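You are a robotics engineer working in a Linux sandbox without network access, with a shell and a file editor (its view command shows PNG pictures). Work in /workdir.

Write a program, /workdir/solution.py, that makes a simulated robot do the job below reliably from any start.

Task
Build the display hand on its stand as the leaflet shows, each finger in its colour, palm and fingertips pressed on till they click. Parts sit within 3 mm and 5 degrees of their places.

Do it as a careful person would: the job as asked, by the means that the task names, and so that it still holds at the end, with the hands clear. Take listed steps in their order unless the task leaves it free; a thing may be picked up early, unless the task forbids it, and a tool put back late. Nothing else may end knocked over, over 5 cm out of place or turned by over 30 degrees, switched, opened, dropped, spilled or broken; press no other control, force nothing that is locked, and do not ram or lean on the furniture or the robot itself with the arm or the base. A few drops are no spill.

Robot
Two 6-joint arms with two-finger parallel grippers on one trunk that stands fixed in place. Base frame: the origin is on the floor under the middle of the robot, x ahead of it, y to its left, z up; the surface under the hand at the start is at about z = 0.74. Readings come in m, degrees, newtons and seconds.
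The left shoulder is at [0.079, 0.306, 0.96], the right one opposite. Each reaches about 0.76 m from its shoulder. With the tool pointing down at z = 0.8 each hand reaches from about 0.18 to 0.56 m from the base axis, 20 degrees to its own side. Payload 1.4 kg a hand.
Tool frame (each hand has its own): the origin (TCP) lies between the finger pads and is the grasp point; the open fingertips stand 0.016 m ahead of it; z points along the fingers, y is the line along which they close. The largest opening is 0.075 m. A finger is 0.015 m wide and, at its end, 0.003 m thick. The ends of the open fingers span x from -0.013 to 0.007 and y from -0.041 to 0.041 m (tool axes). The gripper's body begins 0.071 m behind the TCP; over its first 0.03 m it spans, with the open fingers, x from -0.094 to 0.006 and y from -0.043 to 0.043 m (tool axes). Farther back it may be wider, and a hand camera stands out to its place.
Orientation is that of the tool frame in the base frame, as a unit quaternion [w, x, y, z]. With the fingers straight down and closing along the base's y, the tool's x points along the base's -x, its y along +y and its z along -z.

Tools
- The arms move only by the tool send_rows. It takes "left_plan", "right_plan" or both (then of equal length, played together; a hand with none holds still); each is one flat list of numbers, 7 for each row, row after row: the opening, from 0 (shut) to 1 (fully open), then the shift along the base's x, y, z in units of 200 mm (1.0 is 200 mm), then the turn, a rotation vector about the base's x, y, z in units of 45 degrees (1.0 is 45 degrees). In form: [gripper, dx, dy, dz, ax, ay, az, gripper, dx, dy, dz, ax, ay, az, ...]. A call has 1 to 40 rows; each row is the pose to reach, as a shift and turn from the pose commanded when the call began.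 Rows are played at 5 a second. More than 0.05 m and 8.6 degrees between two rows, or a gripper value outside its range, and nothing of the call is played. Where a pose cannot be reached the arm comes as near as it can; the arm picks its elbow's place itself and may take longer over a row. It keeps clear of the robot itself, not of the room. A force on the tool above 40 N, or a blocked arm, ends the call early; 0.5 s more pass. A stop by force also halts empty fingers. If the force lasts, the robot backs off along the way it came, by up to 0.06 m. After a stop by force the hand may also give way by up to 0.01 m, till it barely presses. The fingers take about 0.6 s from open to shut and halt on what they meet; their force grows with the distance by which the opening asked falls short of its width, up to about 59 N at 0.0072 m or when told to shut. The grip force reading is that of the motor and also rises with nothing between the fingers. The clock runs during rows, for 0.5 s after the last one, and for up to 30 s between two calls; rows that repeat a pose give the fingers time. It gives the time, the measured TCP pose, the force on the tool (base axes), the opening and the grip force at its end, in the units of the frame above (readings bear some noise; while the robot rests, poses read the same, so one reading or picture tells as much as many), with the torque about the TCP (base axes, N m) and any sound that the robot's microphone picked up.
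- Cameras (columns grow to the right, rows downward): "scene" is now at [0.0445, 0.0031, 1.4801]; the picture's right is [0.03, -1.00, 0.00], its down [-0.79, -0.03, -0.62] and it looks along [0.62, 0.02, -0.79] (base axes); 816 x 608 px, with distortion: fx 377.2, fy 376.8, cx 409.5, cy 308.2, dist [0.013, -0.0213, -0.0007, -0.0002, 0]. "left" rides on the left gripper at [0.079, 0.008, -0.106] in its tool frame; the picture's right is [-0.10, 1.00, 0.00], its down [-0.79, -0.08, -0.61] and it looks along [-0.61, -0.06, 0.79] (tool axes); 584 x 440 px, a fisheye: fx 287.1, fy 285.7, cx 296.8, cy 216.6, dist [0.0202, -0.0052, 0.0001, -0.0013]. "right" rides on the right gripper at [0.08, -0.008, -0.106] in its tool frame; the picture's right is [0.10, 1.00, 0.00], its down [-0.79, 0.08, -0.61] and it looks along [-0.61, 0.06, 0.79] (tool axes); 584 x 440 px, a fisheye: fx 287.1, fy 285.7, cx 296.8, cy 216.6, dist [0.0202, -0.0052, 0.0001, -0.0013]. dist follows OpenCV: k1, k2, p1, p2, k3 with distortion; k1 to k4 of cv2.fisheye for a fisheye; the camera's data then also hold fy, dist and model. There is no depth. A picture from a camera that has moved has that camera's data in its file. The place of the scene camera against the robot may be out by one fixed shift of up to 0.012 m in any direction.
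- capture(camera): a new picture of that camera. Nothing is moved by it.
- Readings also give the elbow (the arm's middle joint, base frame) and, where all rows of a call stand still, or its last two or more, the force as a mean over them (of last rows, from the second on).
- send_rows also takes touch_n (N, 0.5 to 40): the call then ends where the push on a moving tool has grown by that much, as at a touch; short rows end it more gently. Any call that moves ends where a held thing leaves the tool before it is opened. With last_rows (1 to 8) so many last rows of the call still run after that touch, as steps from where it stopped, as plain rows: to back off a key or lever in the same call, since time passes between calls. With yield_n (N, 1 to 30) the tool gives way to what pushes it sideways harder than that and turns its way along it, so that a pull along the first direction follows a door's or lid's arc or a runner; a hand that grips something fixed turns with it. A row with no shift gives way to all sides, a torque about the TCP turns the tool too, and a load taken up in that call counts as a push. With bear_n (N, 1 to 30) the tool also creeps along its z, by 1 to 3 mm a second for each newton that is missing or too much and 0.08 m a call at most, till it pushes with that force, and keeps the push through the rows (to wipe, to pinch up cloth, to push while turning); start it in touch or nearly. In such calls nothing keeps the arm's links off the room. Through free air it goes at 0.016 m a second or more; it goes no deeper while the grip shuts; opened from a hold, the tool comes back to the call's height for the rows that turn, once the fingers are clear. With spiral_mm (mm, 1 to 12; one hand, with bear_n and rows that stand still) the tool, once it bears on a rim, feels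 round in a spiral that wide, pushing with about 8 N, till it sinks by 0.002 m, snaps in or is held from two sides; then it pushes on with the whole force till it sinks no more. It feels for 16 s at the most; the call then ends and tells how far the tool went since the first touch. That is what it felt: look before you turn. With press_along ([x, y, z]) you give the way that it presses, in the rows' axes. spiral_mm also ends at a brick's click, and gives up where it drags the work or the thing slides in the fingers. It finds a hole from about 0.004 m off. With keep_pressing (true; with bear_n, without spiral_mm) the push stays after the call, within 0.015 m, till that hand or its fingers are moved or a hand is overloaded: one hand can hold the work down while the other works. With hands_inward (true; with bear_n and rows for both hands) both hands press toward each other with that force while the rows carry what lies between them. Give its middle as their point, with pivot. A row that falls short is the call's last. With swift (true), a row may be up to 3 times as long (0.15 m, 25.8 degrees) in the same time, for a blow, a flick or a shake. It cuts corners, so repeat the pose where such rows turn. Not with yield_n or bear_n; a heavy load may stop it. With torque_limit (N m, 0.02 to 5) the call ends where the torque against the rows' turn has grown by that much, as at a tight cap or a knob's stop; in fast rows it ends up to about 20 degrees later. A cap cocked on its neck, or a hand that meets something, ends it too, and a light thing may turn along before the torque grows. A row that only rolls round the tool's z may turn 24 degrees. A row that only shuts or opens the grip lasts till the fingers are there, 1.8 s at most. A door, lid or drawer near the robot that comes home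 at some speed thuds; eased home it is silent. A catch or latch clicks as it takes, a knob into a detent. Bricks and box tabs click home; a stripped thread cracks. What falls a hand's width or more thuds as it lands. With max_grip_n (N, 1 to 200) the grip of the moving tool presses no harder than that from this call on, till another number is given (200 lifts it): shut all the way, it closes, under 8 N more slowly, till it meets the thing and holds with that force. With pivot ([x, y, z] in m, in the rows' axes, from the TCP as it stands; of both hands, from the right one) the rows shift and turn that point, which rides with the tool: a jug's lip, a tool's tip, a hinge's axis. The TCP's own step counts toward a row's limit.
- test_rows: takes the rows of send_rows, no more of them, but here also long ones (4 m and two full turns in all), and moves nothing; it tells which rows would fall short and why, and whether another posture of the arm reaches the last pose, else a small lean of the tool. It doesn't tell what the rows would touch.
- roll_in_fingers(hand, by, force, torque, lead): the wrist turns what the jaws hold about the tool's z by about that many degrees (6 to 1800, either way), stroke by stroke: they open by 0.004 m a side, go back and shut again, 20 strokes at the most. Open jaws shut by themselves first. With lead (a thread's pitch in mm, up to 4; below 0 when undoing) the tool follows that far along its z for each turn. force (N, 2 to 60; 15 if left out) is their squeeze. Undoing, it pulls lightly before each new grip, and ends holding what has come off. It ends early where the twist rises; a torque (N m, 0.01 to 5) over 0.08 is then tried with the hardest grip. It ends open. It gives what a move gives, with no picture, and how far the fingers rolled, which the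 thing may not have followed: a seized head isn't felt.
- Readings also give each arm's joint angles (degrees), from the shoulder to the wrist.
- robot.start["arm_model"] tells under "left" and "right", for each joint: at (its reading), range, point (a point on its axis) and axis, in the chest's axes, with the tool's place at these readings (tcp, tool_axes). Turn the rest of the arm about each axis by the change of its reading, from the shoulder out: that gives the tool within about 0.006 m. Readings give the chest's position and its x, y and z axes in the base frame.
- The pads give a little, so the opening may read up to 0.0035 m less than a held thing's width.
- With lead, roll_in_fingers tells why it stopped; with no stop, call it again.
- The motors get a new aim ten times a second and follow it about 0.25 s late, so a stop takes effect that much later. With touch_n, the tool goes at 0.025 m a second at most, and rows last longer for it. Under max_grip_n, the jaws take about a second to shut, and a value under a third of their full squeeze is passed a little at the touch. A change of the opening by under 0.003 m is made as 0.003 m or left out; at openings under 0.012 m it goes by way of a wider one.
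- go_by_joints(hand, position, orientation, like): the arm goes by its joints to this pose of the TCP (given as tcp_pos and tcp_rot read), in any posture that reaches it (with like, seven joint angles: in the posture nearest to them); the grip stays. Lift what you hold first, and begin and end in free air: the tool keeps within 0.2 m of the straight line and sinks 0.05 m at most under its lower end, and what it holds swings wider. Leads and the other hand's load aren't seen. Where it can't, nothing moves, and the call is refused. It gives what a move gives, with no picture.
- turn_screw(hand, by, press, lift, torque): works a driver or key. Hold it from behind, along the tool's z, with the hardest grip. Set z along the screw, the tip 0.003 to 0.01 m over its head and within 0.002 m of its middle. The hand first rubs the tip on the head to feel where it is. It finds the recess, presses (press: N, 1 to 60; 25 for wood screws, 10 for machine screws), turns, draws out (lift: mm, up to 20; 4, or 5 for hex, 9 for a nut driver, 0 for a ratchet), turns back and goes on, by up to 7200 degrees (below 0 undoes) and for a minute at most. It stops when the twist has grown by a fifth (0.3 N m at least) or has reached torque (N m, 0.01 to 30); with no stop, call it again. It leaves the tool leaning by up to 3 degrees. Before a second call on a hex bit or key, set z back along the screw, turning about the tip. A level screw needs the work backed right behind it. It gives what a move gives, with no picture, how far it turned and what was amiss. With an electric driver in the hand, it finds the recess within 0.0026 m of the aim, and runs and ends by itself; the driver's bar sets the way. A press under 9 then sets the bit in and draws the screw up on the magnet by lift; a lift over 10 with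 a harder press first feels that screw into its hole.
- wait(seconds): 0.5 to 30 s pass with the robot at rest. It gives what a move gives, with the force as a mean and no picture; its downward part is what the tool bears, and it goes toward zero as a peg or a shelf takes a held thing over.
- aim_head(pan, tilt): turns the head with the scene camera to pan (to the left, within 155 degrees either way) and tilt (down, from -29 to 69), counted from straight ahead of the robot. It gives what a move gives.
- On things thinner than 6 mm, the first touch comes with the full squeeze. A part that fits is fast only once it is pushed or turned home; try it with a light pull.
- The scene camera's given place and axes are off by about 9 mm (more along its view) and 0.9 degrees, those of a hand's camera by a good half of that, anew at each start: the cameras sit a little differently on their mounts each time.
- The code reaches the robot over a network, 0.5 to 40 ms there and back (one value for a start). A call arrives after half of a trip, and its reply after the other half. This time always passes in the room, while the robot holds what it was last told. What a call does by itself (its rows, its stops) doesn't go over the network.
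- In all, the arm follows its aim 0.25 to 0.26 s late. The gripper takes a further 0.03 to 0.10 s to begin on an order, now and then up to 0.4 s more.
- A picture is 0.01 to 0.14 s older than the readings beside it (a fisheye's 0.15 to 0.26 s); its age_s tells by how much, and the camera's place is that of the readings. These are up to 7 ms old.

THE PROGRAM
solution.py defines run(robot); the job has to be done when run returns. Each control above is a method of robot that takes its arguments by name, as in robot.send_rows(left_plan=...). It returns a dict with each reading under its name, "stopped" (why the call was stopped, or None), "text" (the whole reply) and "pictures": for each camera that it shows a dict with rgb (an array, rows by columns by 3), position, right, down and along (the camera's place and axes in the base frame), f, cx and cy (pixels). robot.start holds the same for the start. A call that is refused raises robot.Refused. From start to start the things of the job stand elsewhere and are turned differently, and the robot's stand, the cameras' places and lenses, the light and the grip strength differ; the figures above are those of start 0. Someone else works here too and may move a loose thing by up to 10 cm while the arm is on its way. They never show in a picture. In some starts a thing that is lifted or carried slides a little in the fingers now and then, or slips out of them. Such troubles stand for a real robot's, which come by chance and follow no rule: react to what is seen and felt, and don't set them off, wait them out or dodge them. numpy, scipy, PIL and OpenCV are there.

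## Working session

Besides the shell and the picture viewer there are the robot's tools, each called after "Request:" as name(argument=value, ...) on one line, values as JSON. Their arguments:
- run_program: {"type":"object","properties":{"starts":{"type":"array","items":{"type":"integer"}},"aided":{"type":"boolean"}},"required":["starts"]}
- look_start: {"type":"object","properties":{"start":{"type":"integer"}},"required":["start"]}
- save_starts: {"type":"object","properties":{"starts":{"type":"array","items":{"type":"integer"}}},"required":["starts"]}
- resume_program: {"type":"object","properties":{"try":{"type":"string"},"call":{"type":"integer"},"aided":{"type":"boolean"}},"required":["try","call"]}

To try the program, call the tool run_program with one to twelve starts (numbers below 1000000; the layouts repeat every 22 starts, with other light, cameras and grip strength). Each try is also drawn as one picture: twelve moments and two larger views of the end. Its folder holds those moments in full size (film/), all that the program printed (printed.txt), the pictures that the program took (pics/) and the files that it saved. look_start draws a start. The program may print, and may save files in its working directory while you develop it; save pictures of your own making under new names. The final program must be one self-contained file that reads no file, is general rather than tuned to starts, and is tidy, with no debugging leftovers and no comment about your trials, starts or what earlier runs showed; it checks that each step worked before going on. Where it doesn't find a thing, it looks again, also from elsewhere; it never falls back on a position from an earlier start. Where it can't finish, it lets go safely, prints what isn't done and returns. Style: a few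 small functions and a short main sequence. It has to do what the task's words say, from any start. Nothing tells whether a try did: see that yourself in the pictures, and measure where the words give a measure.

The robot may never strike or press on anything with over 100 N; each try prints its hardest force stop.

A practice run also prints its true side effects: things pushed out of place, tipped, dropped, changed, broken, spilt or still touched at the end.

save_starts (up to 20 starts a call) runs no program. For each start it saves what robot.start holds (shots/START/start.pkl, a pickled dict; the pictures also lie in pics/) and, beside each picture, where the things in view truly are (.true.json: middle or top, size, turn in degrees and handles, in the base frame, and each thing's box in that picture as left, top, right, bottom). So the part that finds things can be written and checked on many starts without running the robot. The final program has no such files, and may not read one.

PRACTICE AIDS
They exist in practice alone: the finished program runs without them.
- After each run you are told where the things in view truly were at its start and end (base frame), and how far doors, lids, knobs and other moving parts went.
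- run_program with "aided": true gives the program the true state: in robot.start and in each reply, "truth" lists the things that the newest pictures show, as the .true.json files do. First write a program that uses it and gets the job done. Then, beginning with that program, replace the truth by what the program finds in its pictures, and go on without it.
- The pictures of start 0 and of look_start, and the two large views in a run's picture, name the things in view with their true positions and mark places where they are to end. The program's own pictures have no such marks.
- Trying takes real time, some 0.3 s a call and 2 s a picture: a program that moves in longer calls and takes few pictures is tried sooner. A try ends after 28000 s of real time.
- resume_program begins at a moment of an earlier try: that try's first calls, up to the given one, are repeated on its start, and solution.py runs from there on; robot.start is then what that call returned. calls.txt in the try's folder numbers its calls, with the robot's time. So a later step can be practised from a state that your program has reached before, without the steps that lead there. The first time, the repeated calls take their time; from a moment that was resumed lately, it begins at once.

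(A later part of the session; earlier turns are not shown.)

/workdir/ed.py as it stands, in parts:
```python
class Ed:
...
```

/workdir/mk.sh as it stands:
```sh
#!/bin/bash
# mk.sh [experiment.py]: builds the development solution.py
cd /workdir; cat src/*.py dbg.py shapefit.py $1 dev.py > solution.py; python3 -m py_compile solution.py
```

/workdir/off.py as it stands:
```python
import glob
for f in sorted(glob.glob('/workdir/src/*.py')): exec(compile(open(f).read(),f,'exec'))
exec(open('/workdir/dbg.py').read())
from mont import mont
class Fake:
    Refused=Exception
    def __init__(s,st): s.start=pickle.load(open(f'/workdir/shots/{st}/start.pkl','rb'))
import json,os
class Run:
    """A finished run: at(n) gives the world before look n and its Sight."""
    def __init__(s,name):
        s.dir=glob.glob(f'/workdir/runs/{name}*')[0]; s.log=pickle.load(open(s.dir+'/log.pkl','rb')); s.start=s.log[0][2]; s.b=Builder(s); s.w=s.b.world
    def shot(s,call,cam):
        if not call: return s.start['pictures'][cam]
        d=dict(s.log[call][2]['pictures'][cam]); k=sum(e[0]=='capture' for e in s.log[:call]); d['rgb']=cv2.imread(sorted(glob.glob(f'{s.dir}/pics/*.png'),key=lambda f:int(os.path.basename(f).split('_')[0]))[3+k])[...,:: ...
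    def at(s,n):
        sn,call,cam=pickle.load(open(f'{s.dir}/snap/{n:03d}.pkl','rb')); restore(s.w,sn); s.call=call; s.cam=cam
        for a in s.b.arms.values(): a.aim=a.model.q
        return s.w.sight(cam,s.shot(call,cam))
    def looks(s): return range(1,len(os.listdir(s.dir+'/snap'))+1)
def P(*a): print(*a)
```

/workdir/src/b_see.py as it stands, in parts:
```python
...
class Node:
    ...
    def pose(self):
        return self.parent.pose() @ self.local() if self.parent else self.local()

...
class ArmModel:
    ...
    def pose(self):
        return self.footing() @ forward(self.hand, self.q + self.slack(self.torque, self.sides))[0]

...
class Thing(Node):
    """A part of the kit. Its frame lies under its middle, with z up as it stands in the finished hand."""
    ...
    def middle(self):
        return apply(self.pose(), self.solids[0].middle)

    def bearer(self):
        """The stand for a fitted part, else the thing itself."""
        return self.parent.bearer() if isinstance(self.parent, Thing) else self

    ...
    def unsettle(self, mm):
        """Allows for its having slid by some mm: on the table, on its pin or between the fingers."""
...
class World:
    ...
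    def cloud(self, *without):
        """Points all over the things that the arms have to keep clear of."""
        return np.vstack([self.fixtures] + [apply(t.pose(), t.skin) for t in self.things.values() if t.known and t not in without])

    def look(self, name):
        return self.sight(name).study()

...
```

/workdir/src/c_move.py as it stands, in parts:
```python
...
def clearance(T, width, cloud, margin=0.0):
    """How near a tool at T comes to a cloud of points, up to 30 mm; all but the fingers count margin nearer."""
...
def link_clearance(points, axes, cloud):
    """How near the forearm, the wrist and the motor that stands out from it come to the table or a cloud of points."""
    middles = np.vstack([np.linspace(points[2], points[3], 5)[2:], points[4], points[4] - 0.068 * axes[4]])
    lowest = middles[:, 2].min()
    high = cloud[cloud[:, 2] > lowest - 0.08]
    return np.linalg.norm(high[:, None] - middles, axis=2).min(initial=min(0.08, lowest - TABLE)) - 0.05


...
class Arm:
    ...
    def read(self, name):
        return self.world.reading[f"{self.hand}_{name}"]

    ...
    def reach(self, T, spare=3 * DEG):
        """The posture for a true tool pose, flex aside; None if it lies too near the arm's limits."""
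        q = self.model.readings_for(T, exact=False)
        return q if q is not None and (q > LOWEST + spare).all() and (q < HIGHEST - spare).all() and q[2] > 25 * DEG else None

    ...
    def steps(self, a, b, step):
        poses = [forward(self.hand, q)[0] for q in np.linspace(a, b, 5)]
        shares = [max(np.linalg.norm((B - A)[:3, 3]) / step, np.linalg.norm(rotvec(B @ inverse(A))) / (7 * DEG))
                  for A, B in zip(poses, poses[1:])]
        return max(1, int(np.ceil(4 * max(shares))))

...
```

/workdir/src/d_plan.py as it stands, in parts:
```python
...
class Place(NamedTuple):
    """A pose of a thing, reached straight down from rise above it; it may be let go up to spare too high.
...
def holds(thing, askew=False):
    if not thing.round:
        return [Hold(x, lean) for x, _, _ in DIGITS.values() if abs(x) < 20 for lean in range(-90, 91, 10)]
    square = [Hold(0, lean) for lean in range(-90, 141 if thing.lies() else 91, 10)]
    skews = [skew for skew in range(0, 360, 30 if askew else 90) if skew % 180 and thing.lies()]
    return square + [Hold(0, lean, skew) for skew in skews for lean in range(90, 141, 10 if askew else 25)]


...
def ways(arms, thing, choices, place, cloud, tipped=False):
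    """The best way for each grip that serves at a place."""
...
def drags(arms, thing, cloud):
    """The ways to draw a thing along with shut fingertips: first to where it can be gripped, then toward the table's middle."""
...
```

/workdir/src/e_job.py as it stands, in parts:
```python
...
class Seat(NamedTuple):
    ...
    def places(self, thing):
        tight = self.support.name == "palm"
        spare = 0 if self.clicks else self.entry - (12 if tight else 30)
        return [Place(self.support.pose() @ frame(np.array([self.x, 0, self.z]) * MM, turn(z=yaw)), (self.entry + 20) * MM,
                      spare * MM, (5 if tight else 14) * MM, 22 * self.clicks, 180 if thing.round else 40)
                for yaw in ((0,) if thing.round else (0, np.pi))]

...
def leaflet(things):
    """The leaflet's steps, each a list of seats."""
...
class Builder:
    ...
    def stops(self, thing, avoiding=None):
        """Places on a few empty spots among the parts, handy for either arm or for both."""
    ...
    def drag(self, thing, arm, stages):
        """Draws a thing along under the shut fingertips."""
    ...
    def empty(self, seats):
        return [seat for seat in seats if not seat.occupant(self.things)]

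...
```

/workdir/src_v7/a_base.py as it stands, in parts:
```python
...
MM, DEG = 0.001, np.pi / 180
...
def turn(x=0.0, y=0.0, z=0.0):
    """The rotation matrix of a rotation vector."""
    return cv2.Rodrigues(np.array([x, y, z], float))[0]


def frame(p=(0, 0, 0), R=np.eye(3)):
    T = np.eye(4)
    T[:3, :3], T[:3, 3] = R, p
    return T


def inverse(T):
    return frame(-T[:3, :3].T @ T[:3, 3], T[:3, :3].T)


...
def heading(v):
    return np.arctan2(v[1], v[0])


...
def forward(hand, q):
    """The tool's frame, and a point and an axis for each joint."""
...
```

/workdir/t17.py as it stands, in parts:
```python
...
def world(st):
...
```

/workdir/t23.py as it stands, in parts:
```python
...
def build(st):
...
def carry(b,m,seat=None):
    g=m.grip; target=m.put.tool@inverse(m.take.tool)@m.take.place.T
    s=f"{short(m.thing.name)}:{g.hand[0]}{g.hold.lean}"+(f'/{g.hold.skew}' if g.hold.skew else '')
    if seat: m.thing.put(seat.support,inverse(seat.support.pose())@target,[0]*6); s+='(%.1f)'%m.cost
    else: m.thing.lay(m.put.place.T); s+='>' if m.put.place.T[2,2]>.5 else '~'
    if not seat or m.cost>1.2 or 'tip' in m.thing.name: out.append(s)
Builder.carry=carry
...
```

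View /workdir/v/a.png

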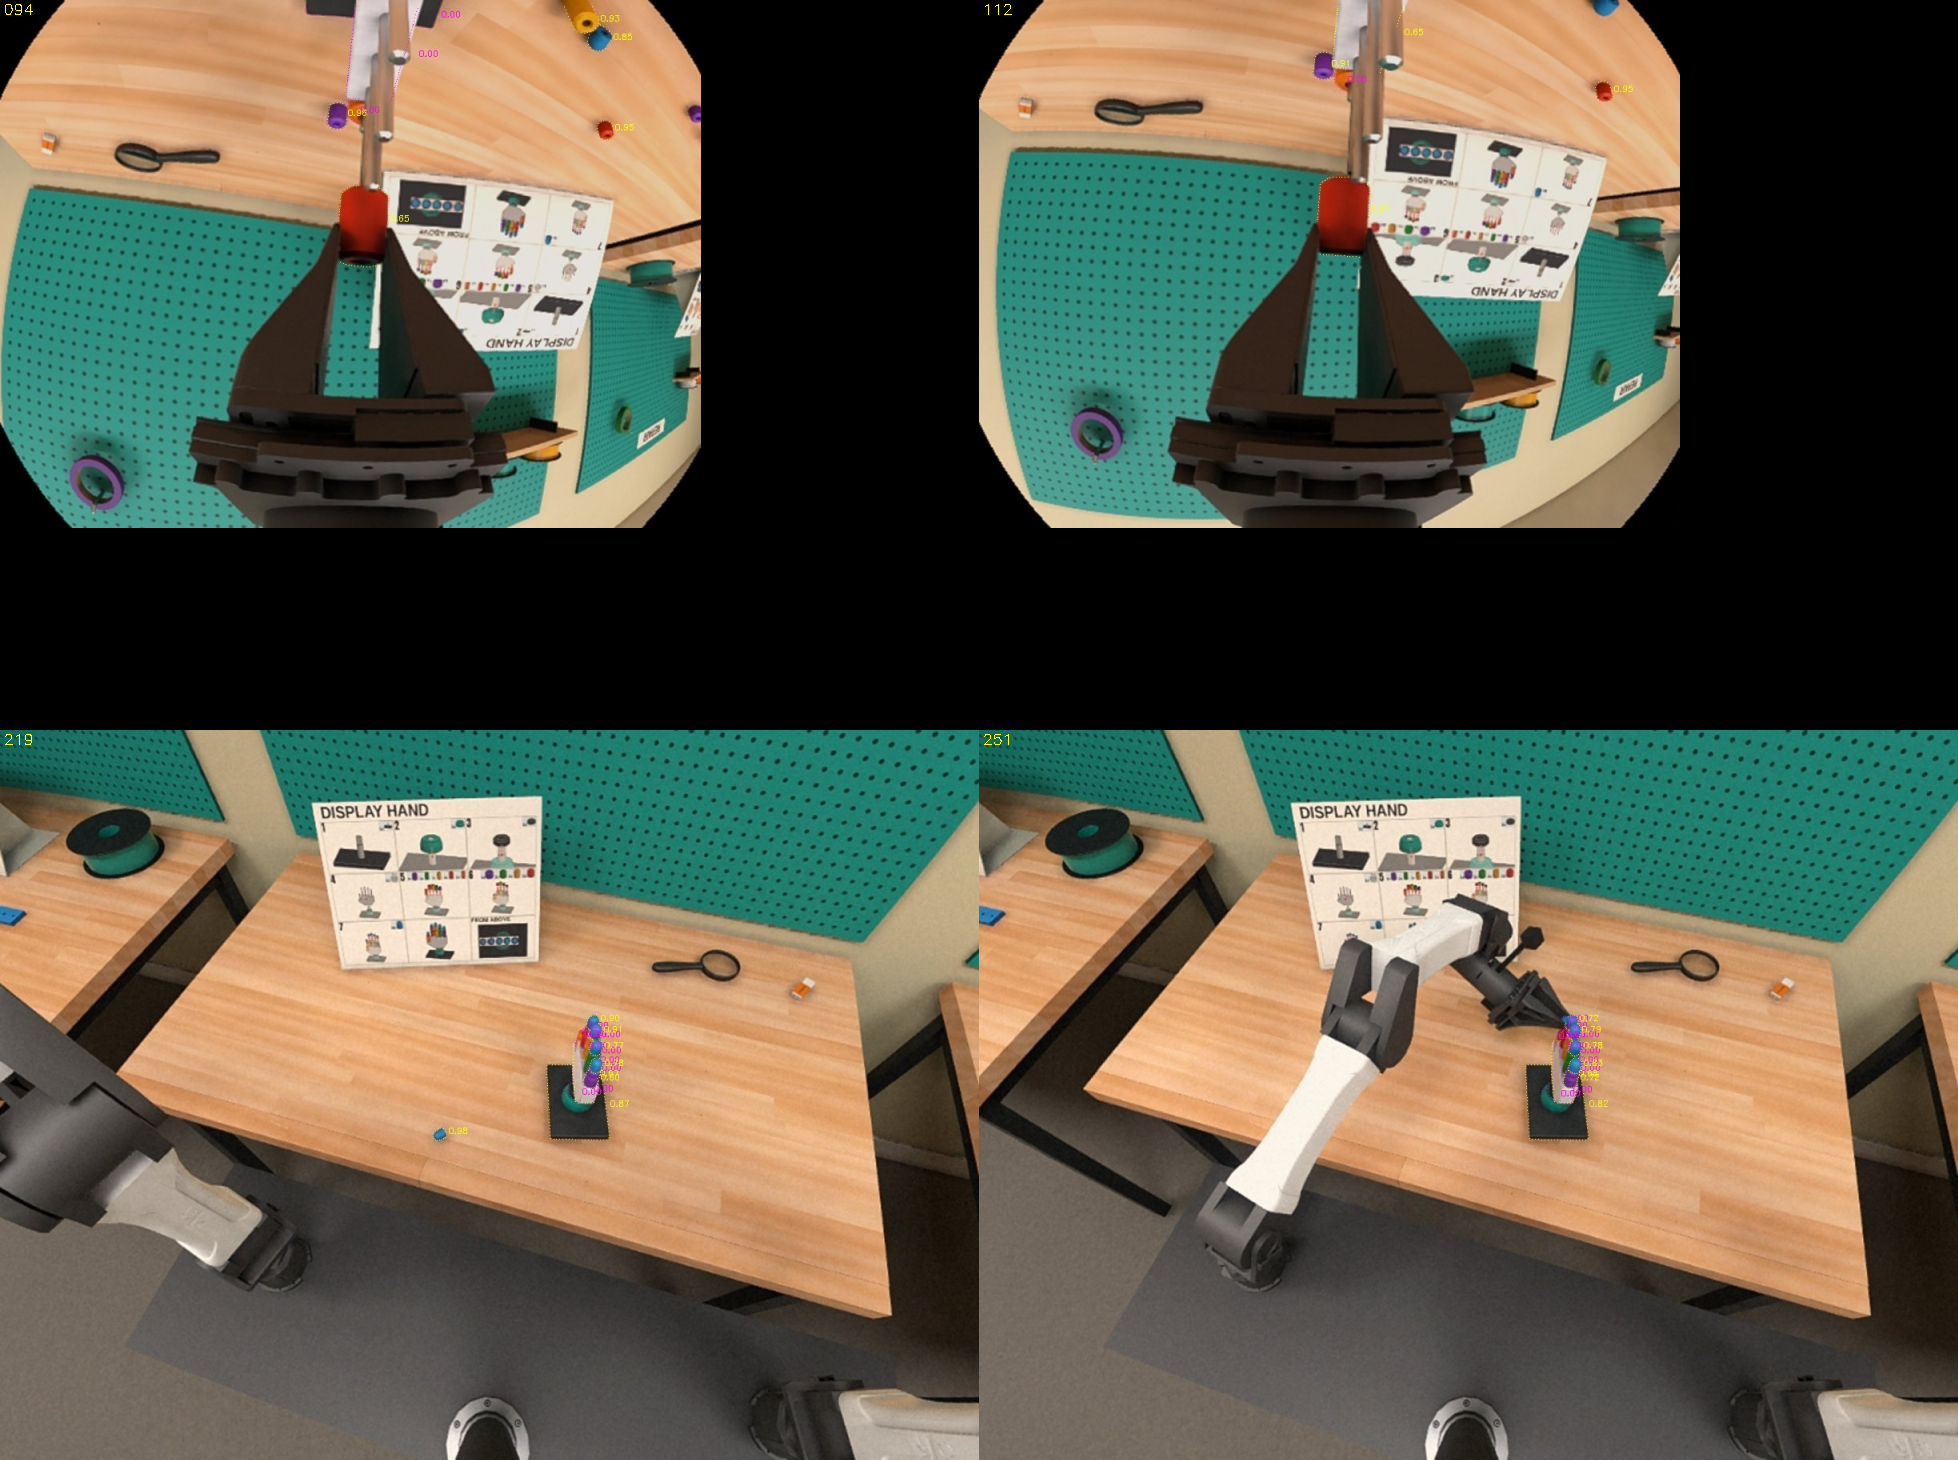

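```bash
cd /workdir && grep -n "def stop_poses" -A14 src/b_see.py; cat > t81.py <<'E'
exec(open('off.py').read())
r=Run('042_start76')
r.at(207); w=r.w; b=r.b; arms=b.arms.values()
b.area=ConvexHull([t.middle()[:2] for t in Run('042_start76').at(12).things if t.known]).equations if 0 else None
r2=Run('042_start76'); r2.at(10); b.area=ConvexHull([t.middle()[:2] for t in r2.w.things.values() if t.known]).equations
th=w.things['fingertip 1']; seat=b.empty(leaflet(b.things)[-1])[0]; cloud=w.cloud(th)
print(seat.x, th.pose().round(2))
put=ways(arms,th,holds(th),seat.places(th)[0],cloud); print({(g.hand[0],g.hold.lean,g.hold.skew):round(x.cost,1) for g,x in put.items()})
take=ways(arms,th,holds(th,True),Place(th.pose()),cloud); print({(g.hand[0],g.hold.lean,g.hold.skew):round(x.cost,1) for g,x in take.items()})
t0=time.time()
for s in b.stops(th):
    lv=ways(arms,th,holds(th),s,cloud); ar=ways(arms,th,holds(th),s,cloud,True)
    print(s.T[:3,3].round(2),s.T[:3,2].round(1),[(g.hand[0],g.hold.lean) for g in lv if g in put],'|',[(g.hand[0],g.hold.lean) for g in ar if g in take])
print(time.time()-t0)
E
OMP_NUM_THREADS=1 python3 t81.py
```

```text
309:    def stop_poses(self):
310-        """The ways to set it down between two grips: upright, or lying if it lies now."""
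311-        poses = self.resting_poses()
312-        return poses[:1] + poses[1::3] * self.lies() if self.round else poses[::5]
313-
314-    def unsettle(self, mm):
315-        """Allows for its having slid by some mm: on the table, on its pin or between the fingers."""
316-        if self.parent is None:
317-            spins = min(mm * 0.04 / self.solids[0].reach, 10) * (not self.round or self.lies())
318-            self.loosen([mm, mm, 0, 0, 0, spins])
319-        elif isinstance(self.parent, Thing):
320-            self.loosen(np.multiply(mm, [0.1, 0.1, 1, 0.1, 0.1, 0 if self.round else 0.5]))
321-        else:
322-            self.loosen(np.multiply(mm, [1, 0.1, 1, 0.2, 2, 0.2] if self.round else [1, 0.1, 1, 0.7, 2, 0.7]))
323-
-62 [[-0.   -0.29 -0.96  0.42]
 [ 0.   -0.96  0.29  0.49]
 [-1.    0.    0.    0.75]
 [ 0.    0.    0.    1.  ]]
{}
{('l', -90, 0): np.float64(0.3), ('l', -80, 0): np.float64(0.5), ('l', -70, 0): np.float64(0.6), ('l', -60, 0): np.float64(0.8), ('l', -50, 0): np.float64(0.9), ('l', 90, 30): np.float64(0.8), ('l', 100, 30): np.float64(1.2), ('l', 110, 30): np.float64(1.7), ('l', 90, 60): np.float64(0.7), ('l', 100, 60): np.float64(0.8), ('l', 110, 60): np.float64(1.0), ('l', 120, 60): np.float64(1.2), ('l', 130, 60): np.float64(1.4), ('l', 90, 90): np.float64(0.6), ('l', 100, 90): np.float64(0.8), ('l', 110, 90): np.float64(0.9), ('l', 120, 90): np.float64(1.1), ('l', 130, 90): np.float64(1.2), ('l', 90, 120): np.float64(0.6), ('l', 100, 120): np.float64(0.7), ('l', 110, 120): np.float64(0.9), ('l', 120, 120): np.float64(1.0), ('l', 130, 120): np.float64(1.2), ('l', 90, 150): np.float64(0.6), ('l', 100, 150): np.float64(0.8), ('l', 110, 150): np.float64(1.1), ('l', 90, 210): np.float64(0.7), ('l', 100, 210): np.float64(0.9), ('l', 110, 210):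 np.float64(1.2), ('l', 90, 240): np.float64(0.7), ('l', 100, 240): np.float64(1.0), ('l', 110, 240): np.float64(1.3), ('l', 120, 240): np.float64(1.9)}
[0.3  0.09 0.74] [0. 0. 1.] [] | [('l', -50)]
[0.29 0.09 0.75] [1. 0. 0.] [] | []
[0.3  0.08 0.75] [0.7 0.7 0. ] [] | []
[0.3  0.08 0.75] [0. 1. 0.] [] | []
[0.31 0.08 0.75] [-0.7  0.7  0. ] [] | []
[0.32 0.09 0.75] [-1.  0.  0.] [] | []
[0.31 0.1  0.75] [-0.7 -0.7  0. ] [] | []
[0.3  0.1  0.75] [-0. -1.  0.] [] | []
[0.3  0.1  0.75] [ 0.7 -0.7  0. ] [] | []
[0.44 0.3  0.74] [0. 0. 1.] [] | [('l', -50)]
[0.43 0.3  0.75] [1. 0. 0.] [] | []
[0.43 0.29 0.75] [0.7 0.7 0. ] [] | []
[0.44 0.29 0.75] [0. 1. 0.] [] | []
[0.45 0.29 0.75] [-0.7  0.7  0. ] [] | []
[0.45 0.3  0.75] [-1.  0.  0.] [] | []
[0.45 0.31 0.75] [-0.7 -0.7  0. ] [] | []
[0.44 0.31 0.75] [-0. -1.  0.] [] | []
[0.43 0.31 0.75] [ 0.7 -0.7  0. ] [] | []
[ 0.52 -0.2   0.74] [0. 0. 1.] [] | []
[ 0.5  -0.2   0.75] [1. 0. 0.] [] | []
[ 0.51 -0.2   0.75] [0.7 0.7 0. ] [] | []
[ 0.52 -0.21  0.75] [0. 1. 0.] [] | []
[ 0.52 -0.2   0.75] [-0.7  0.7  0. ] [] | []
[ 0.53 -0.2   0.75] [-1.  0.  0.] [] | []
[ 0.52 -0.19  0.75] [-0.7 -0.7  0. ] [] | []
[ 0.52 -0.18  0.75] [-0. -1.  0.] [] | []
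[ 0.51 -0.19  0.75] [ 0.7 -0.7  0. ] [] | []
[0.3  0.15 0.74] [0. 0. 1.] [] | [('l', -50)]
[0.29 0.15 0.75] [1. 0. 0.] [] | []
[0.3  0.14 0.75] [0.7 0.7 0. ] [] | []
[0.3  0.14 0.75] [0. 1. 0.] [] | []
[0.31 0.14 0.75] [-0.7  0.7  0. ] [] | []
[0.32 0.15 0.75] [-1.  0.  0.] [] | []
[0.31 0.16 0.75] [-0.7 -0.7  0. ] [] | []
[0.3  0.16 0.75] [-0. -1.  0.] [] | []
[0.3  0.16 0.75] [ 0.7 -0.7  0. ] [] | []
[0.35 0.22 0.74] [0. 0. 1.] [] | [('l', -50)]
[0.34 0.22 0.75] [1. 0. 0.] [] | []
[0.34 0.22 0.75] [0.7 0.7 0. ] [] | []
[0.35 0.21 0.75] [0. 1. 0.] [] | []
[0.36 0.22 0.75] [-0.7  0.7  0. ] [] | []
[0.36 0.22 0.75] [-1.  0.  0.] [] | []
[0.36 0.23 0.75] [-0.7 -0.7  0. ] [] | []
[0.35 0.24 0.75] [-0. -1.  0.] [] | []
[0.34 0.23 0.75] [ 0.7 -0.7  0. ] [] | []
[ 0.57 -0.16  0.74] [0. 0. 1.] [] | []
[ 0.56 -0.16  0.75] [1. 0. 0.] [] | []
[ 0.57 -0.17  0.75] [0.7 0.7 0. ] [] | []
[ 0.57 -0.18  0.75] [0. 1. 0.] [] | []
[ 0.58 -0.17  0.75] [-0.7  0.7  0. ] [] | []
[ 0.59 -0.16  0.75] [-1.  0.  0.] [] | []
[ 0.58 -0.16  0.75] [-0.7 -0.7  0. ] [] | []
[ 0.57 -0.15  0.75] [-0. -1.  0.] [] | []
[ 0.57 -0.16  0.75] [ 0.7 -0.7  0. ] [] | []
15.268083095550537
```

```bash
cd /workdir && cat > t82.py <<'E'
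src=open('t23.py').read().split("out=[]")[0]; exec(src)
for st in map(int,sys.argv[1:]):
    b=build(st); arms=b.arms.values(); steps=leaflet(b.things); line=[]
    for flip in (0,1):
        for t in b.things.values():
            if t.name!='stand': t.put(None,frame((2,2,0)),[0]*6); t.known=True; t.lost=False
        for k,seats in enumerate(steps[:-1]):
            for s in seats:
                t=b.things[s.part]; t.put(s.support,inverse(s.support.pose())@s.places(t)[flip if k==2 else 0].T,[0]*6)
        tips=[t for t in b.things.values() if t.name.startswith('fingertip')]; res=[]
        for t,s in zip(tips,steps[-1]):
            put=ways(arms,t,holds(t),s.places(t)[0],b.world.cloud(t))
            best=min(put.items(),key=lambda kv:kv[1].cost,default=None)
            res.append('%d:'%s.x+('%s%d %.1f n%d'%(best[0].hand[0],best[0].hold.lean,best[1].cost,len(put)) if best else 'NONE'))
            t.put(s.support,inverse(s.support.pose())@s.places(t)[0].T,[0]*6)
        print(st,flip,b.things['stand'].middle()[:2].round(2),'%4d'%(heading(-b.things['palm'].pose()[:3,0])/DEG),' | '.join(res),flush=True)
E
ls shots | tr '\n' ' '; (OMP_NUM_THREADS=1 python3 t82.py $(seq 0 10) > t82a.txt 2>&1 &  OMP_NUM_THREADS=1 python3 t82.py $(seq 11 21) > t82b.txt 2>&1; wait); cat t82a.txt t82b.txt
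```

```text
0 1 10 11 12 13 14 15 16 17 18 19 2 20 21 3 4 5 6 7 8 9 0 0 [ 0.48 -0.04]   85 -62:l30 0.3 n20 | 36:r20 0.2 n25 | -36:l30 0.2 n25 | 12:r20 0.2 n16 | -12:r30 0.2 n15
0 1 [ 0.48 -0.04]  -95 -62:r30 0.3 n18 | 36:r30 0.2 n23 | -36:r20 0.2 n24 | 12:l30 0.2 n16 | -12:r20 0.2 n15
1 0 [0.49 0.06]   74 -62:l30 0.4 n17 | 36:r30 0.2 n27 | -36:l30 0.3 n20 | 12:r40 0.3 n14 | -12:l30 0.3 n10
1 1 [0.49 0.06] -105 -62:r30 0.2 n28 | 36:l20 0.3 n20 | -36:r30 0.2 n26 | 12:l20 0.2 n13 | -12:r40 0.3 n11
2 0 [0.28 0.19]   92 -62:l-10 0.2 n14 | 36:l0 0.2 n27 | -36:l0 0.2 n20 | 12:l0 0.2 n19 | -12:l0 0.2 n16
2 1 [0.28 0.19]  -88 -62:l-10 0.2 n25 | 36:l-10 0.2 n21 | -36:l0 0.2 n26 | 12:l0 0.2 n17 | -12:l0 0.2 n17
3 0 [0.43 0.19]  155 -62:l30 0.2 n18 | 36:l10 0.1 n11 | -36:l10 0.1 n20 | 12:l10 0.1 n9 | -12:l10 0.1 n12
3 1 [0.43 0.19]  -25 -62:l0 1.0 n6 | 36:l10 0.1 n19 | -36:l10 0.1 n11 | 12:l10 0.1 n13 | -12:l10 0.1 n10
4 0 [0.48 0.05]   66 -62:l-20 0.4 n15 | 36:r30 0.2 n28 | -36:r40 0.3 n19 | 12:r30 0.2 n14 | -12:r40 0.3 n11
4 1 [0.48 0.05] -113 -62:r30 0.2 n30 | 36:r40 0.3 n19 | -36:r30 0.2 n28 | 12:r40 0.3 n12 | -12:r30 0.2 n12
5 0 [0.51 0.08]  -27 -62:r70 1.2 n3 | 36:l20 0.1 n17 | -36:l30 0.2 n8 | 12:l20 0.2 n13 | -12:l30 0.2 n8
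5 1 [0.51 0.08]  153 -62:l30 0.2 n20 | 36:l30 0.2 n9 | -36:l20 0.1 n19 | 12:l30 0.2 n6 | -12:l20 0.2 n11
6 0 [0.49 0.05]  -43 -62:r60 0.6 n8 | 36:l20 0.1 n25 | -36:l30 0.2 n11 | 12:l20 0.2 n15 | -12:l30 0.2 n9
6 1 [0.49 0.05]  135 -62:l30 0.2 n26 | 36:l30 0.2 n10 | -36:l20 0.1 n25 | 12:l30 0.2 n9 | -12:l20 0.2 n11
7 0 [0.46 0.  ]  -74 -62:r-20 0.3 n16 | 36:l20 0.2 n29 | -36:l30 0.2 n20 | 12:l20 0.2 n16 | -12:l30 0.2 n15
7 1 [0.46 0.  ]  106 -62:l30 0.2 n25 | 36:l30 0.2 n21 | -36:l20 0.2 n28 | 12:l30 0.2 n15 | -12:l30 0.2 n13
8 0 [ 0.35 -0.14]   65 -62:r0 0.2 n22 | 36:r0 0.1 n23 | -36:r10 0.1 n27 | 12:r10 0.1 n18 | -12:r10 0.1 n20
8 1 [ 0.35 -0.14] -115 -62:r30 0.2 n15 | 36:r10 0.1 n24 | -36:r0 0.1 n23 | 12:r10 0.1 n20 | -12:r10 0.1 n18
9 0 [0.39 0.26]  -86 -62:l0 0.2 n22 | 36:l0 0.2 n17 | -36:l10 0.2 n22 | 12:l10 0.2 n14 | -12:l10 0.2 n14
9 1 [0.39 0.26]   93 -62:l-10 0.2 n16 | 36:l0 0.2 n22 | -36:l10 0.2 n17 | 12:l10 0.2 n15 | -12:l10 0.2 n13
10 0 [ 0.47 -0.01] -164 -62:r30 0.2 n30 | 36:r30 0.2 n13 | -36:r20 0.2 n31 | 12:r30 0.2 n11 | -12:r20 0.2 n17
10 1 [ 0.47 -0.01]   15 -62:l-60 3.2 n4 | 36:r20 0.2 n32 | -36:r30 0.2 n15 | 12:r20 0.2 n18 | -12:r30 0.2 n11
11 0 [0.39 0.22]   82 -62:l0 0.2 n16 | 36:l0 0.2 n23 | -36:l0 0.2 n19 | 12:l10 0.2 n16 | -12:l10 0.2 n14
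11 1 [0.39 0.22]  -98 -62:l0 0.2 n27 | 36:l0 0.2 n19 | -36:l10 0.2 n23 | 12:l10 0.2 n15 | -12:l10 0.2 n15
12 0 [0.53 0.08]   -2 -62:NONE | 36:l20 0.2 n24 | -36:l40 0.2 n7 | 12:l30 0.2 n15 | -12:l30 0.2 n8
12 1 [0.53 0.08]  178 -62:l30 0.2 n27 | 36:l40 0.2 n7 | -36:l20 0.2 n23 | 12:l30 0.2 n8 | -12:l30 0.2 n14
13 0 [ 0.41 -0.11]   83 -62:l30 0.3 n28 | 36:r10 0.2 n22 | -36:r10 0.2 n31 | 12:r10 0.2 n19 | -12:r10 0.2 n16
13 1 [ 0.41 -0.11]  -97 -62:r-10 0.2 n16 | 36:r10 0.2 n31 | -36:r10 0.2 n22 | 12:r10 0.2 n17 | -12:r10 0.2 n18
14 0 [0.52 0.03]  118 -62:l30 0.2 n24 | 36:l40 0.3 n13 | -36:l30 0.2 n20 | 12:l30 0.3 n9 | -12:l30 0.2 n10
14 1 [0.52 0.03]  -62 -62:r60 0.5 n10 | 36:l30 0.2 n19 | -36:l40 0.3 n13 | 12:l30 0.2 n11 | -12:l40 0.3 n9
15 0 [ 0.34 -0.11]  -84 -62:r-10 0.2 n16 | 36:l20 0.2 n30 | -36:r0 0.2 n22 | 12:r10 0.2 n21 | -12:r10 0.2 n20
15 1 [ 0.34 -0.11]   96 -62:r0 0.2 n28 | 36:r0 0.2 n22 | -36:l20 0.2 n28 | 12:r10 0.2 n20 | -12:r10 0.2 n21
16 0 [0.52 0.14]  113 -62:l30 0.3 n18 | 36:l30 0.2 n12 | -36:l20 0.2 n20 | 12:l20 0.2 n10 | -12:l20 0.2 n9
16 1 [0.52 0.14]  -67 -62:r60 0.5 n6 | 36:l20 0.2 n21 | -36:l30 0.2 n11 | 12:l20 0.2 n10 | -12:l30 0.2 n8
17 0 [ 0.48 -0.03]   74 -62:l30 0.3 n13 | 36:r20 0.2 n27 | -36:r30 0.2 n16 | 12:r20 0.2 n14 | -12:r30 0.2 n13
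17 1 [ 0.48 -0.03] -106 -62:r30 0.2 n20 | 36:r30 0.2 n16 | -36:r20 0.2 n27 | 12:r30 0.2 n14 | -12:r20 0.2 n13
18 0 [ 0.45 -0.09]  -94 -62:r-10 0.3 n16 | 36:r20 0.2 n28 | -36:r10 0.2 n22 | 12:r20 0.2 n17 | -12:r20 0.2 n17
18 1 [ 0.45 -0.09]   85 -62:l30 0.3 n27 | 36:r20 0.2 n22 | -36:r20 0.2 n27 | 12:r20 0.2 n19 | -12:r20 0.2 n16
19 0 [0.5  0.04]   90 -62:l30 0.3 n16 | 36:r30 0.2 n22 | -36:l30 0.2 n19 | 12:l30 0.2 n15 | -12:l30 0.2 n15
19 1 [0.5  0.04]  -90 -62:r30 0.3 n19 | 36:l20 0.2 n19 | -36:r30 0.2 n25 | 12:l30 0.2 n16 | -12:l30 0.2 n13
20 0 [ 0.48 -0.12]  171 -62:r30 0.2 n27 | 36:r20 0.2 n9 | -36:r10 0.2 n25 | 12:r20 0.2 n13 | -12:r20 0.2 n17
20 1 [ 0.48 -0.12]   -9 -62:r20 1.5 n1 | 36:r10 0.1 n26 | -36:r20 0.2 n9 | 12:r20 0.2 n18 | -12:r20 0.2 n13
21 0 [0.53 0.03]    9 -62:NONE | 36:r30 0.2 n27 | -36:l40 0.3 n8 | 12:l30 0.2 n14 | -12:l40 0.3 n9
21 1 [0.53 0.03] -171 -62:r30 0.2 n30 | 36:l40 0.3 n8 | -36:l30 0.2 n26 | 12:r40 0.3 n9 | -12:l30 0.2 n11
```

```bash
cd /workdir && cat ed.py; cat plan24a.txt plan24b.txt | cut -c1-260; grep -h "^MOVE palm" runs/0[34]*/out.txt | awk '{print $4}' | cut -c1-4 | sort | uniq -c; grep -n "def resting_poses" -A22 src/b_see.py
```

```text
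class Ed:
    def __init__(s,p): s.p='/workdir/'+p; s.s=open(s.p).read()
    def __call__(s,a,b):
        assert s.s.count(a)==1,(s.s.count(a),a); s.s=s.s.replace(a,b); open(s.p,'w').write(s.s); return s
    def between(s,a,b,new):
        i=s.s.index(a); j=s.s.index(b,i+1); s.s=s.s[:i]+new+s.s[j:]; open(s.p,'w').write(s.s); return s
7 68s DRAG 3 r [-0.73 -0.18 -0.66] [0.  0.  1.7] 3:l90/210~ | 1:l70(1.2) 5:r-50(1.7) 4:l-60(1.5) 3:r80(4.2) 2:r-90~ 2:l70(1.2)
2 38s | 2:l-50(1.3) 4:r-50(1.4) 3:l-60(1.3) 1:r60(2.3) 5:r-50> 5:l0(0.3)
10 37s | 3:l90(1.9) 1:l80(1.1) 4:l60(1.4) 2:l-90~ 2:l60(1.3) ?5
3 61s 3:l90/300~ | 1:r60(1.3) 5:r80(1.4) 4:l-50(1.5) 3:r-50> 3:l10(0.4) 2:r60(2.4)
0 78s 4:r115/330~ | 1:l90(1.3) 5:r70(1.2) 2:l-50(1.8) 3:l-90~ 3:r70(1.3) 4:r100~ 4:r60(1.3)
1 83s sr:l40> | r:r30(1.4) 1:l70(1.3) 3:r80(1.2) 2:l80(1.3) 4:r-90~ 4:r70(1.3) 5:l-50> 5:l20(0.8)
5 62s | r:r30(1.3) p:r70(1.3) 5:l80(1.2) 3:l60(1.2) 1:r80(1.1) 4:r-90~ 4:l70(1.2) 2:l90/90~ 2:l70(1.1)
6 48s | sg:r30> 3:l60(1.1) 2:l60(1.2) 1:r80(1.2) 5:r60(1.8) 4:l90/270~ 4:l70(1.1)
8 56s DRAG 1 r [ 0.51 -0.24 -0.83] [ 9.63 -4.53  1.7 ] | sp:l40(1.6) 4:l70(1.2) 3:r60(1.4) 5:r60(1.6) 2:l60(1.7) 1:r115/90~ 1:l70(1.4)
9 100s | 1:l-50(1.4) 4:r80(1.1) 3:r70(2.1) 5:l90~ 5:r70(1.2) 2:l-90~ 2:r70(1.4)
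11 110s DRAG 2 l [-0.53  0.17 -0.83] [-10.16   3.17   1.7 ] | lr:l50(1.7) 1:l-50(1.3) 4:r90(1.1) 3:r70(1.4) 5:l-90~ 5:r70(1.1) 2:l90/270~ 2:r60(1.2)
17 69s | 5:l80(1.2) 4:r70(1.1) 2:l70(1.2) 1:r100~ 1:r70(1.2) 3:l100~ 3:l60(1.3)
18 64s 3:r-70~ | sp:r40(1.3) 5:l80(1.1) 3:l60(1.4) 2:l-60(1.5) 1:r90(2.7) 4:l115/90~ 4:l70(1.2)
19 70s 4:l-90~ | 3:l-50(1.5) 2:r80(1.1) 4:l-60(1.7) 1:l100~ 1:l70(1.3) 5:l115/90~ 5:r60(1.3)
20 124s | sr:l0> 4:r-50> 4:r20(0.9) 5:l90(1.2) 3:r60(1.2) 2:l-90~ 2:r70(1.2) 1:l130~ 1:l60(1.2)
21 220s p:r40> DRAG 3 r [ 0.67  0.17 -0.72] [10.32  2.59  1.7 ] DRAG 3 r [ 0.55 -0.07 -0.83] [10.55 -1.39  1.7 ] | sp:l40(1.2) 4:l80(1.1) 5:r90~ 5:r60(1.2) 2:r-50(2.1) 1:l100~ 1:l70(1.1) 3:r130~ 3:r70(1.1)
12 123s | sg:r20> 5:r80(1.1) 3:l60(1.3) 2:r80(1.3) 4:l-90~ 4:r70(1.2) 1:r-50> 1:l30(0.7)
13 117s 1:r-90~ | 4:l80(1.1) 1:r-60(1.4) 5:l80(1.4) 2:r-90~ 2:l70(1.2) 3:l-50> 3:r10(0.4)
14 155s lp:r50> DRAG 1 l [ 0.55  0.08 -0.83] [10.54  1.51  1.7 ] DRAG 1 l [ 0.69  0.11 -0.72] [10.52  1.62  1.7 ] | p:l80> r:r40(1.5) sg:r0> 5:r90(1.2) 3:r80(1.4) 2:l60(2.1) 4:l-50> 4:l30(0.8) 1:l-50> 1:l30(0.8)
15 136s DRAG 1 l [ 0.56 -0.06 -0.83] [10.58 -1.16  1.7 ] | p:r50(1.3) 5:l80(1.1) 4:r-60(1.3) 2:r60(1.3) 3:r110~ 3:l70(1.1) 1:l115/270~ 1:l70(1.2)
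     71 seat
     25 stop
300:    def resting_poses(self):
301-        """The ways it can lie on the table with its middle over the origin."""
302-        yaws = np.arange(0, 360, 15 if self.round else 6) * DEG
303-        turns = [np.eye(3)] if self.round else [turn(z=yaw) for yaw in yaws]
304-        if self.round and self.may_lie:
305-            turns += [turn(z=yaw) @ turn(y=np.pi / 2) for yaw in yaws]
306-        middle, corners = self.solids[0].middle, self.solids[0].corners
307-        return [frame(np.r_[-(R @ middle)[:2], TABLE - (corners @ R[2]).min()], R) for R in turns]
308-
309-    def stop_poses(self):
310-        """The ways to set it down between two grips: upright, or lying if it lies now."""
311-        poses = self.resting_poses()
312-        return poses[:1] + poses[1::3] * self.lies() if self.round else poses[::5]
313-
314-    def unsettle(self, mm):
315-        """Allows for its having slid by some mm: on the table, on its pin or between the fingers."""
316-        if self.parent is None:
317-            spins = min(mm * 0.04 / self.solids[0].reach, 10) * (not self.round or self.lies())
318-            self.loosen([mm, mm, 0, 0, 0, spins])
319-        elif isinstance(self.parent, Thing):
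320-            self.loosen(np.multiply(mm, [0.1, 0.1, 1, 0.1, 0.1, 0 if self.round else 0.5]))
321-        else:
322-            self.loosen(np.multiply(mm, [1, 0.1, 1, 0.2, 2, 0.2] if self.round else [1, 0.1, 1, 0.7, 2, 0.7]))
```

```bash
cd /workdir && python3 - <<'E'
from ed import Ed
e=Ed('src/e_job.py')
e('''    def places(self, thing):
        tight = self.support.name == "palm"
        spare = 0 if self.clicks else self.entry - (12 if tight else 30)
        return [Place(self.support.pose() @ frame(np.array([self.x, 0, self.z]) * MM, turn(z=yaw)), (self.entry + 20) * MM,
                      spare * MM, (5 if tight else 14) * MM, 22 * self.clicks, 180 if thing.round else 40)
                for yaw in ((0,) if thing.round else (0, np.pi))]
''','''    def places(self, thing):
        """The palm fits either way round, but its thumb must not end behind the fingers, where no hand gets at it."""
        tight = self.support.name == "palm"
        spare = 0 if self.clicks else self.entry - (12 if tight else 30)
        poses = [self.support.pose() @ frame(np.array([self.x, 0, self.z]) * MM, turn(z=yaw)) for yaw in (0, np.pi)]
        return [Place(T, (self.entry + 20) * MM, spare * MM, (5 if tight else 14) * MM, 22 * self.clicks, 180 if thing.round else 40)
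                for T in (poses[:1] if thing.round else [T for T in poses if T[0, 0] > -0.6])]
''')
e('''        shown = set()
        for _ in range(4):
            self.thing.unsettle(0.3)
            shown.update(*map(self.arm.world.look, [self.arm.hand] + ["scene"] * self.seat.clicks))
''','''        def support_shown():
            return self.seat.support.bearer() in map(Thing.bearer, shown)

        shown = set()
        for _ in range(4):
            self.thing.unsettle(0.3)
            shown.update(self.arm.world.look(self.arm.hand))
            if self.seat.clicks or not support_shown():
                shown.update(self.arm.world.look("scene"))
''')
e('''        return (self.thing.round or self.thing in shown) and self.seat.support.bearer() in map(Thing.bearer, shown)
''','''        return support_shown() and (self.thing.round or self.thing in shown)
''')
e=Ed('src/d_plan.py')
e('''    clear = (drag for drag in drags(arms, thing, cloud) if all(clearance(T, 2 * thing.radius, cloud, 3 * MM) > 3 * MM for T in drag[1]))
    return next(clear, None)
''','''    def clear(arm, T):
        return clearance(T, 2 * thing.radius, cloud, 3 * MM) > 3 * MM and link_clearance(*forward(arm.hand, arm.reach(T, 0))[1:], cloud) > 0

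    return next(((arm, stages) for arm, stages in drags(arms, thing, cloud) if all(clear(arm, T) for T in stages)), None)
''')
E
sed -i "s/    if not seat or m.cost>1.2 or 'tip' in m.thing.name: out.append(s)/    if not seat or m.cost>1.2 or 'tip' in m.thing.name or m.thing.name=='palm': out.append(s)/" t23.py
(OMP_NUM_THREADS=1 timeout 570 python3 t23.py 3 5 6 10 8 7 > plan25a.txt 2>&1 &  OMP_NUM_THREADS=1 timeout 570 python3 t23.py 12 20 21 11 > plan25b.txt 2>&1; wait); cat plan25a.txt plan25b.txt | cut -c1-300
```

```text
3 209s 3:l90/300~ | p:r10> p:l10(0.2) 1:r60(1.3) 5:r80(1.4) 4:l-50(1.5) 3:r-50> 3:l10(0.4) 2:r60(2.4)
5 171s | r:r30(1.3) p:l70> p:r40(0.4) 5:l80(1.2) 1:r80(1.5) 3:l70(1.1) 4:r60(1.8) 2:l90/90~ 2:l70(1.1)
6 98s | p:r40(0.2) sg:r30> 3:l60(1.1) 1:r80(1.3) 2:l70(1.1) 5:r60(1.8) 4:l90/270~ 4:l70(1.1)
10 43s | p:r40(0.8) 3:l70(1.3) 2:l-70(1.9) 1:l80(1.1) 4:l60(1.5) ?5
12 166s | p:l30(0.5) sg:r20> 5:r80(1.1) 3:l60(2.3) 2:r80(1.3) 4:l-90~ 4:r60(1.3) 1:r-50> 1:l30(0.7)
20 104s | p:r20(0.2) 4:l70(1.2) 5:l60(2.3) 2:r-50(1.5) 3:r90~ 3:r60(1.2) 1:l130~ 1:l70(1.2)
```

```bash
cd /workdir && ./mk.sh
```

```text
(no output)
```

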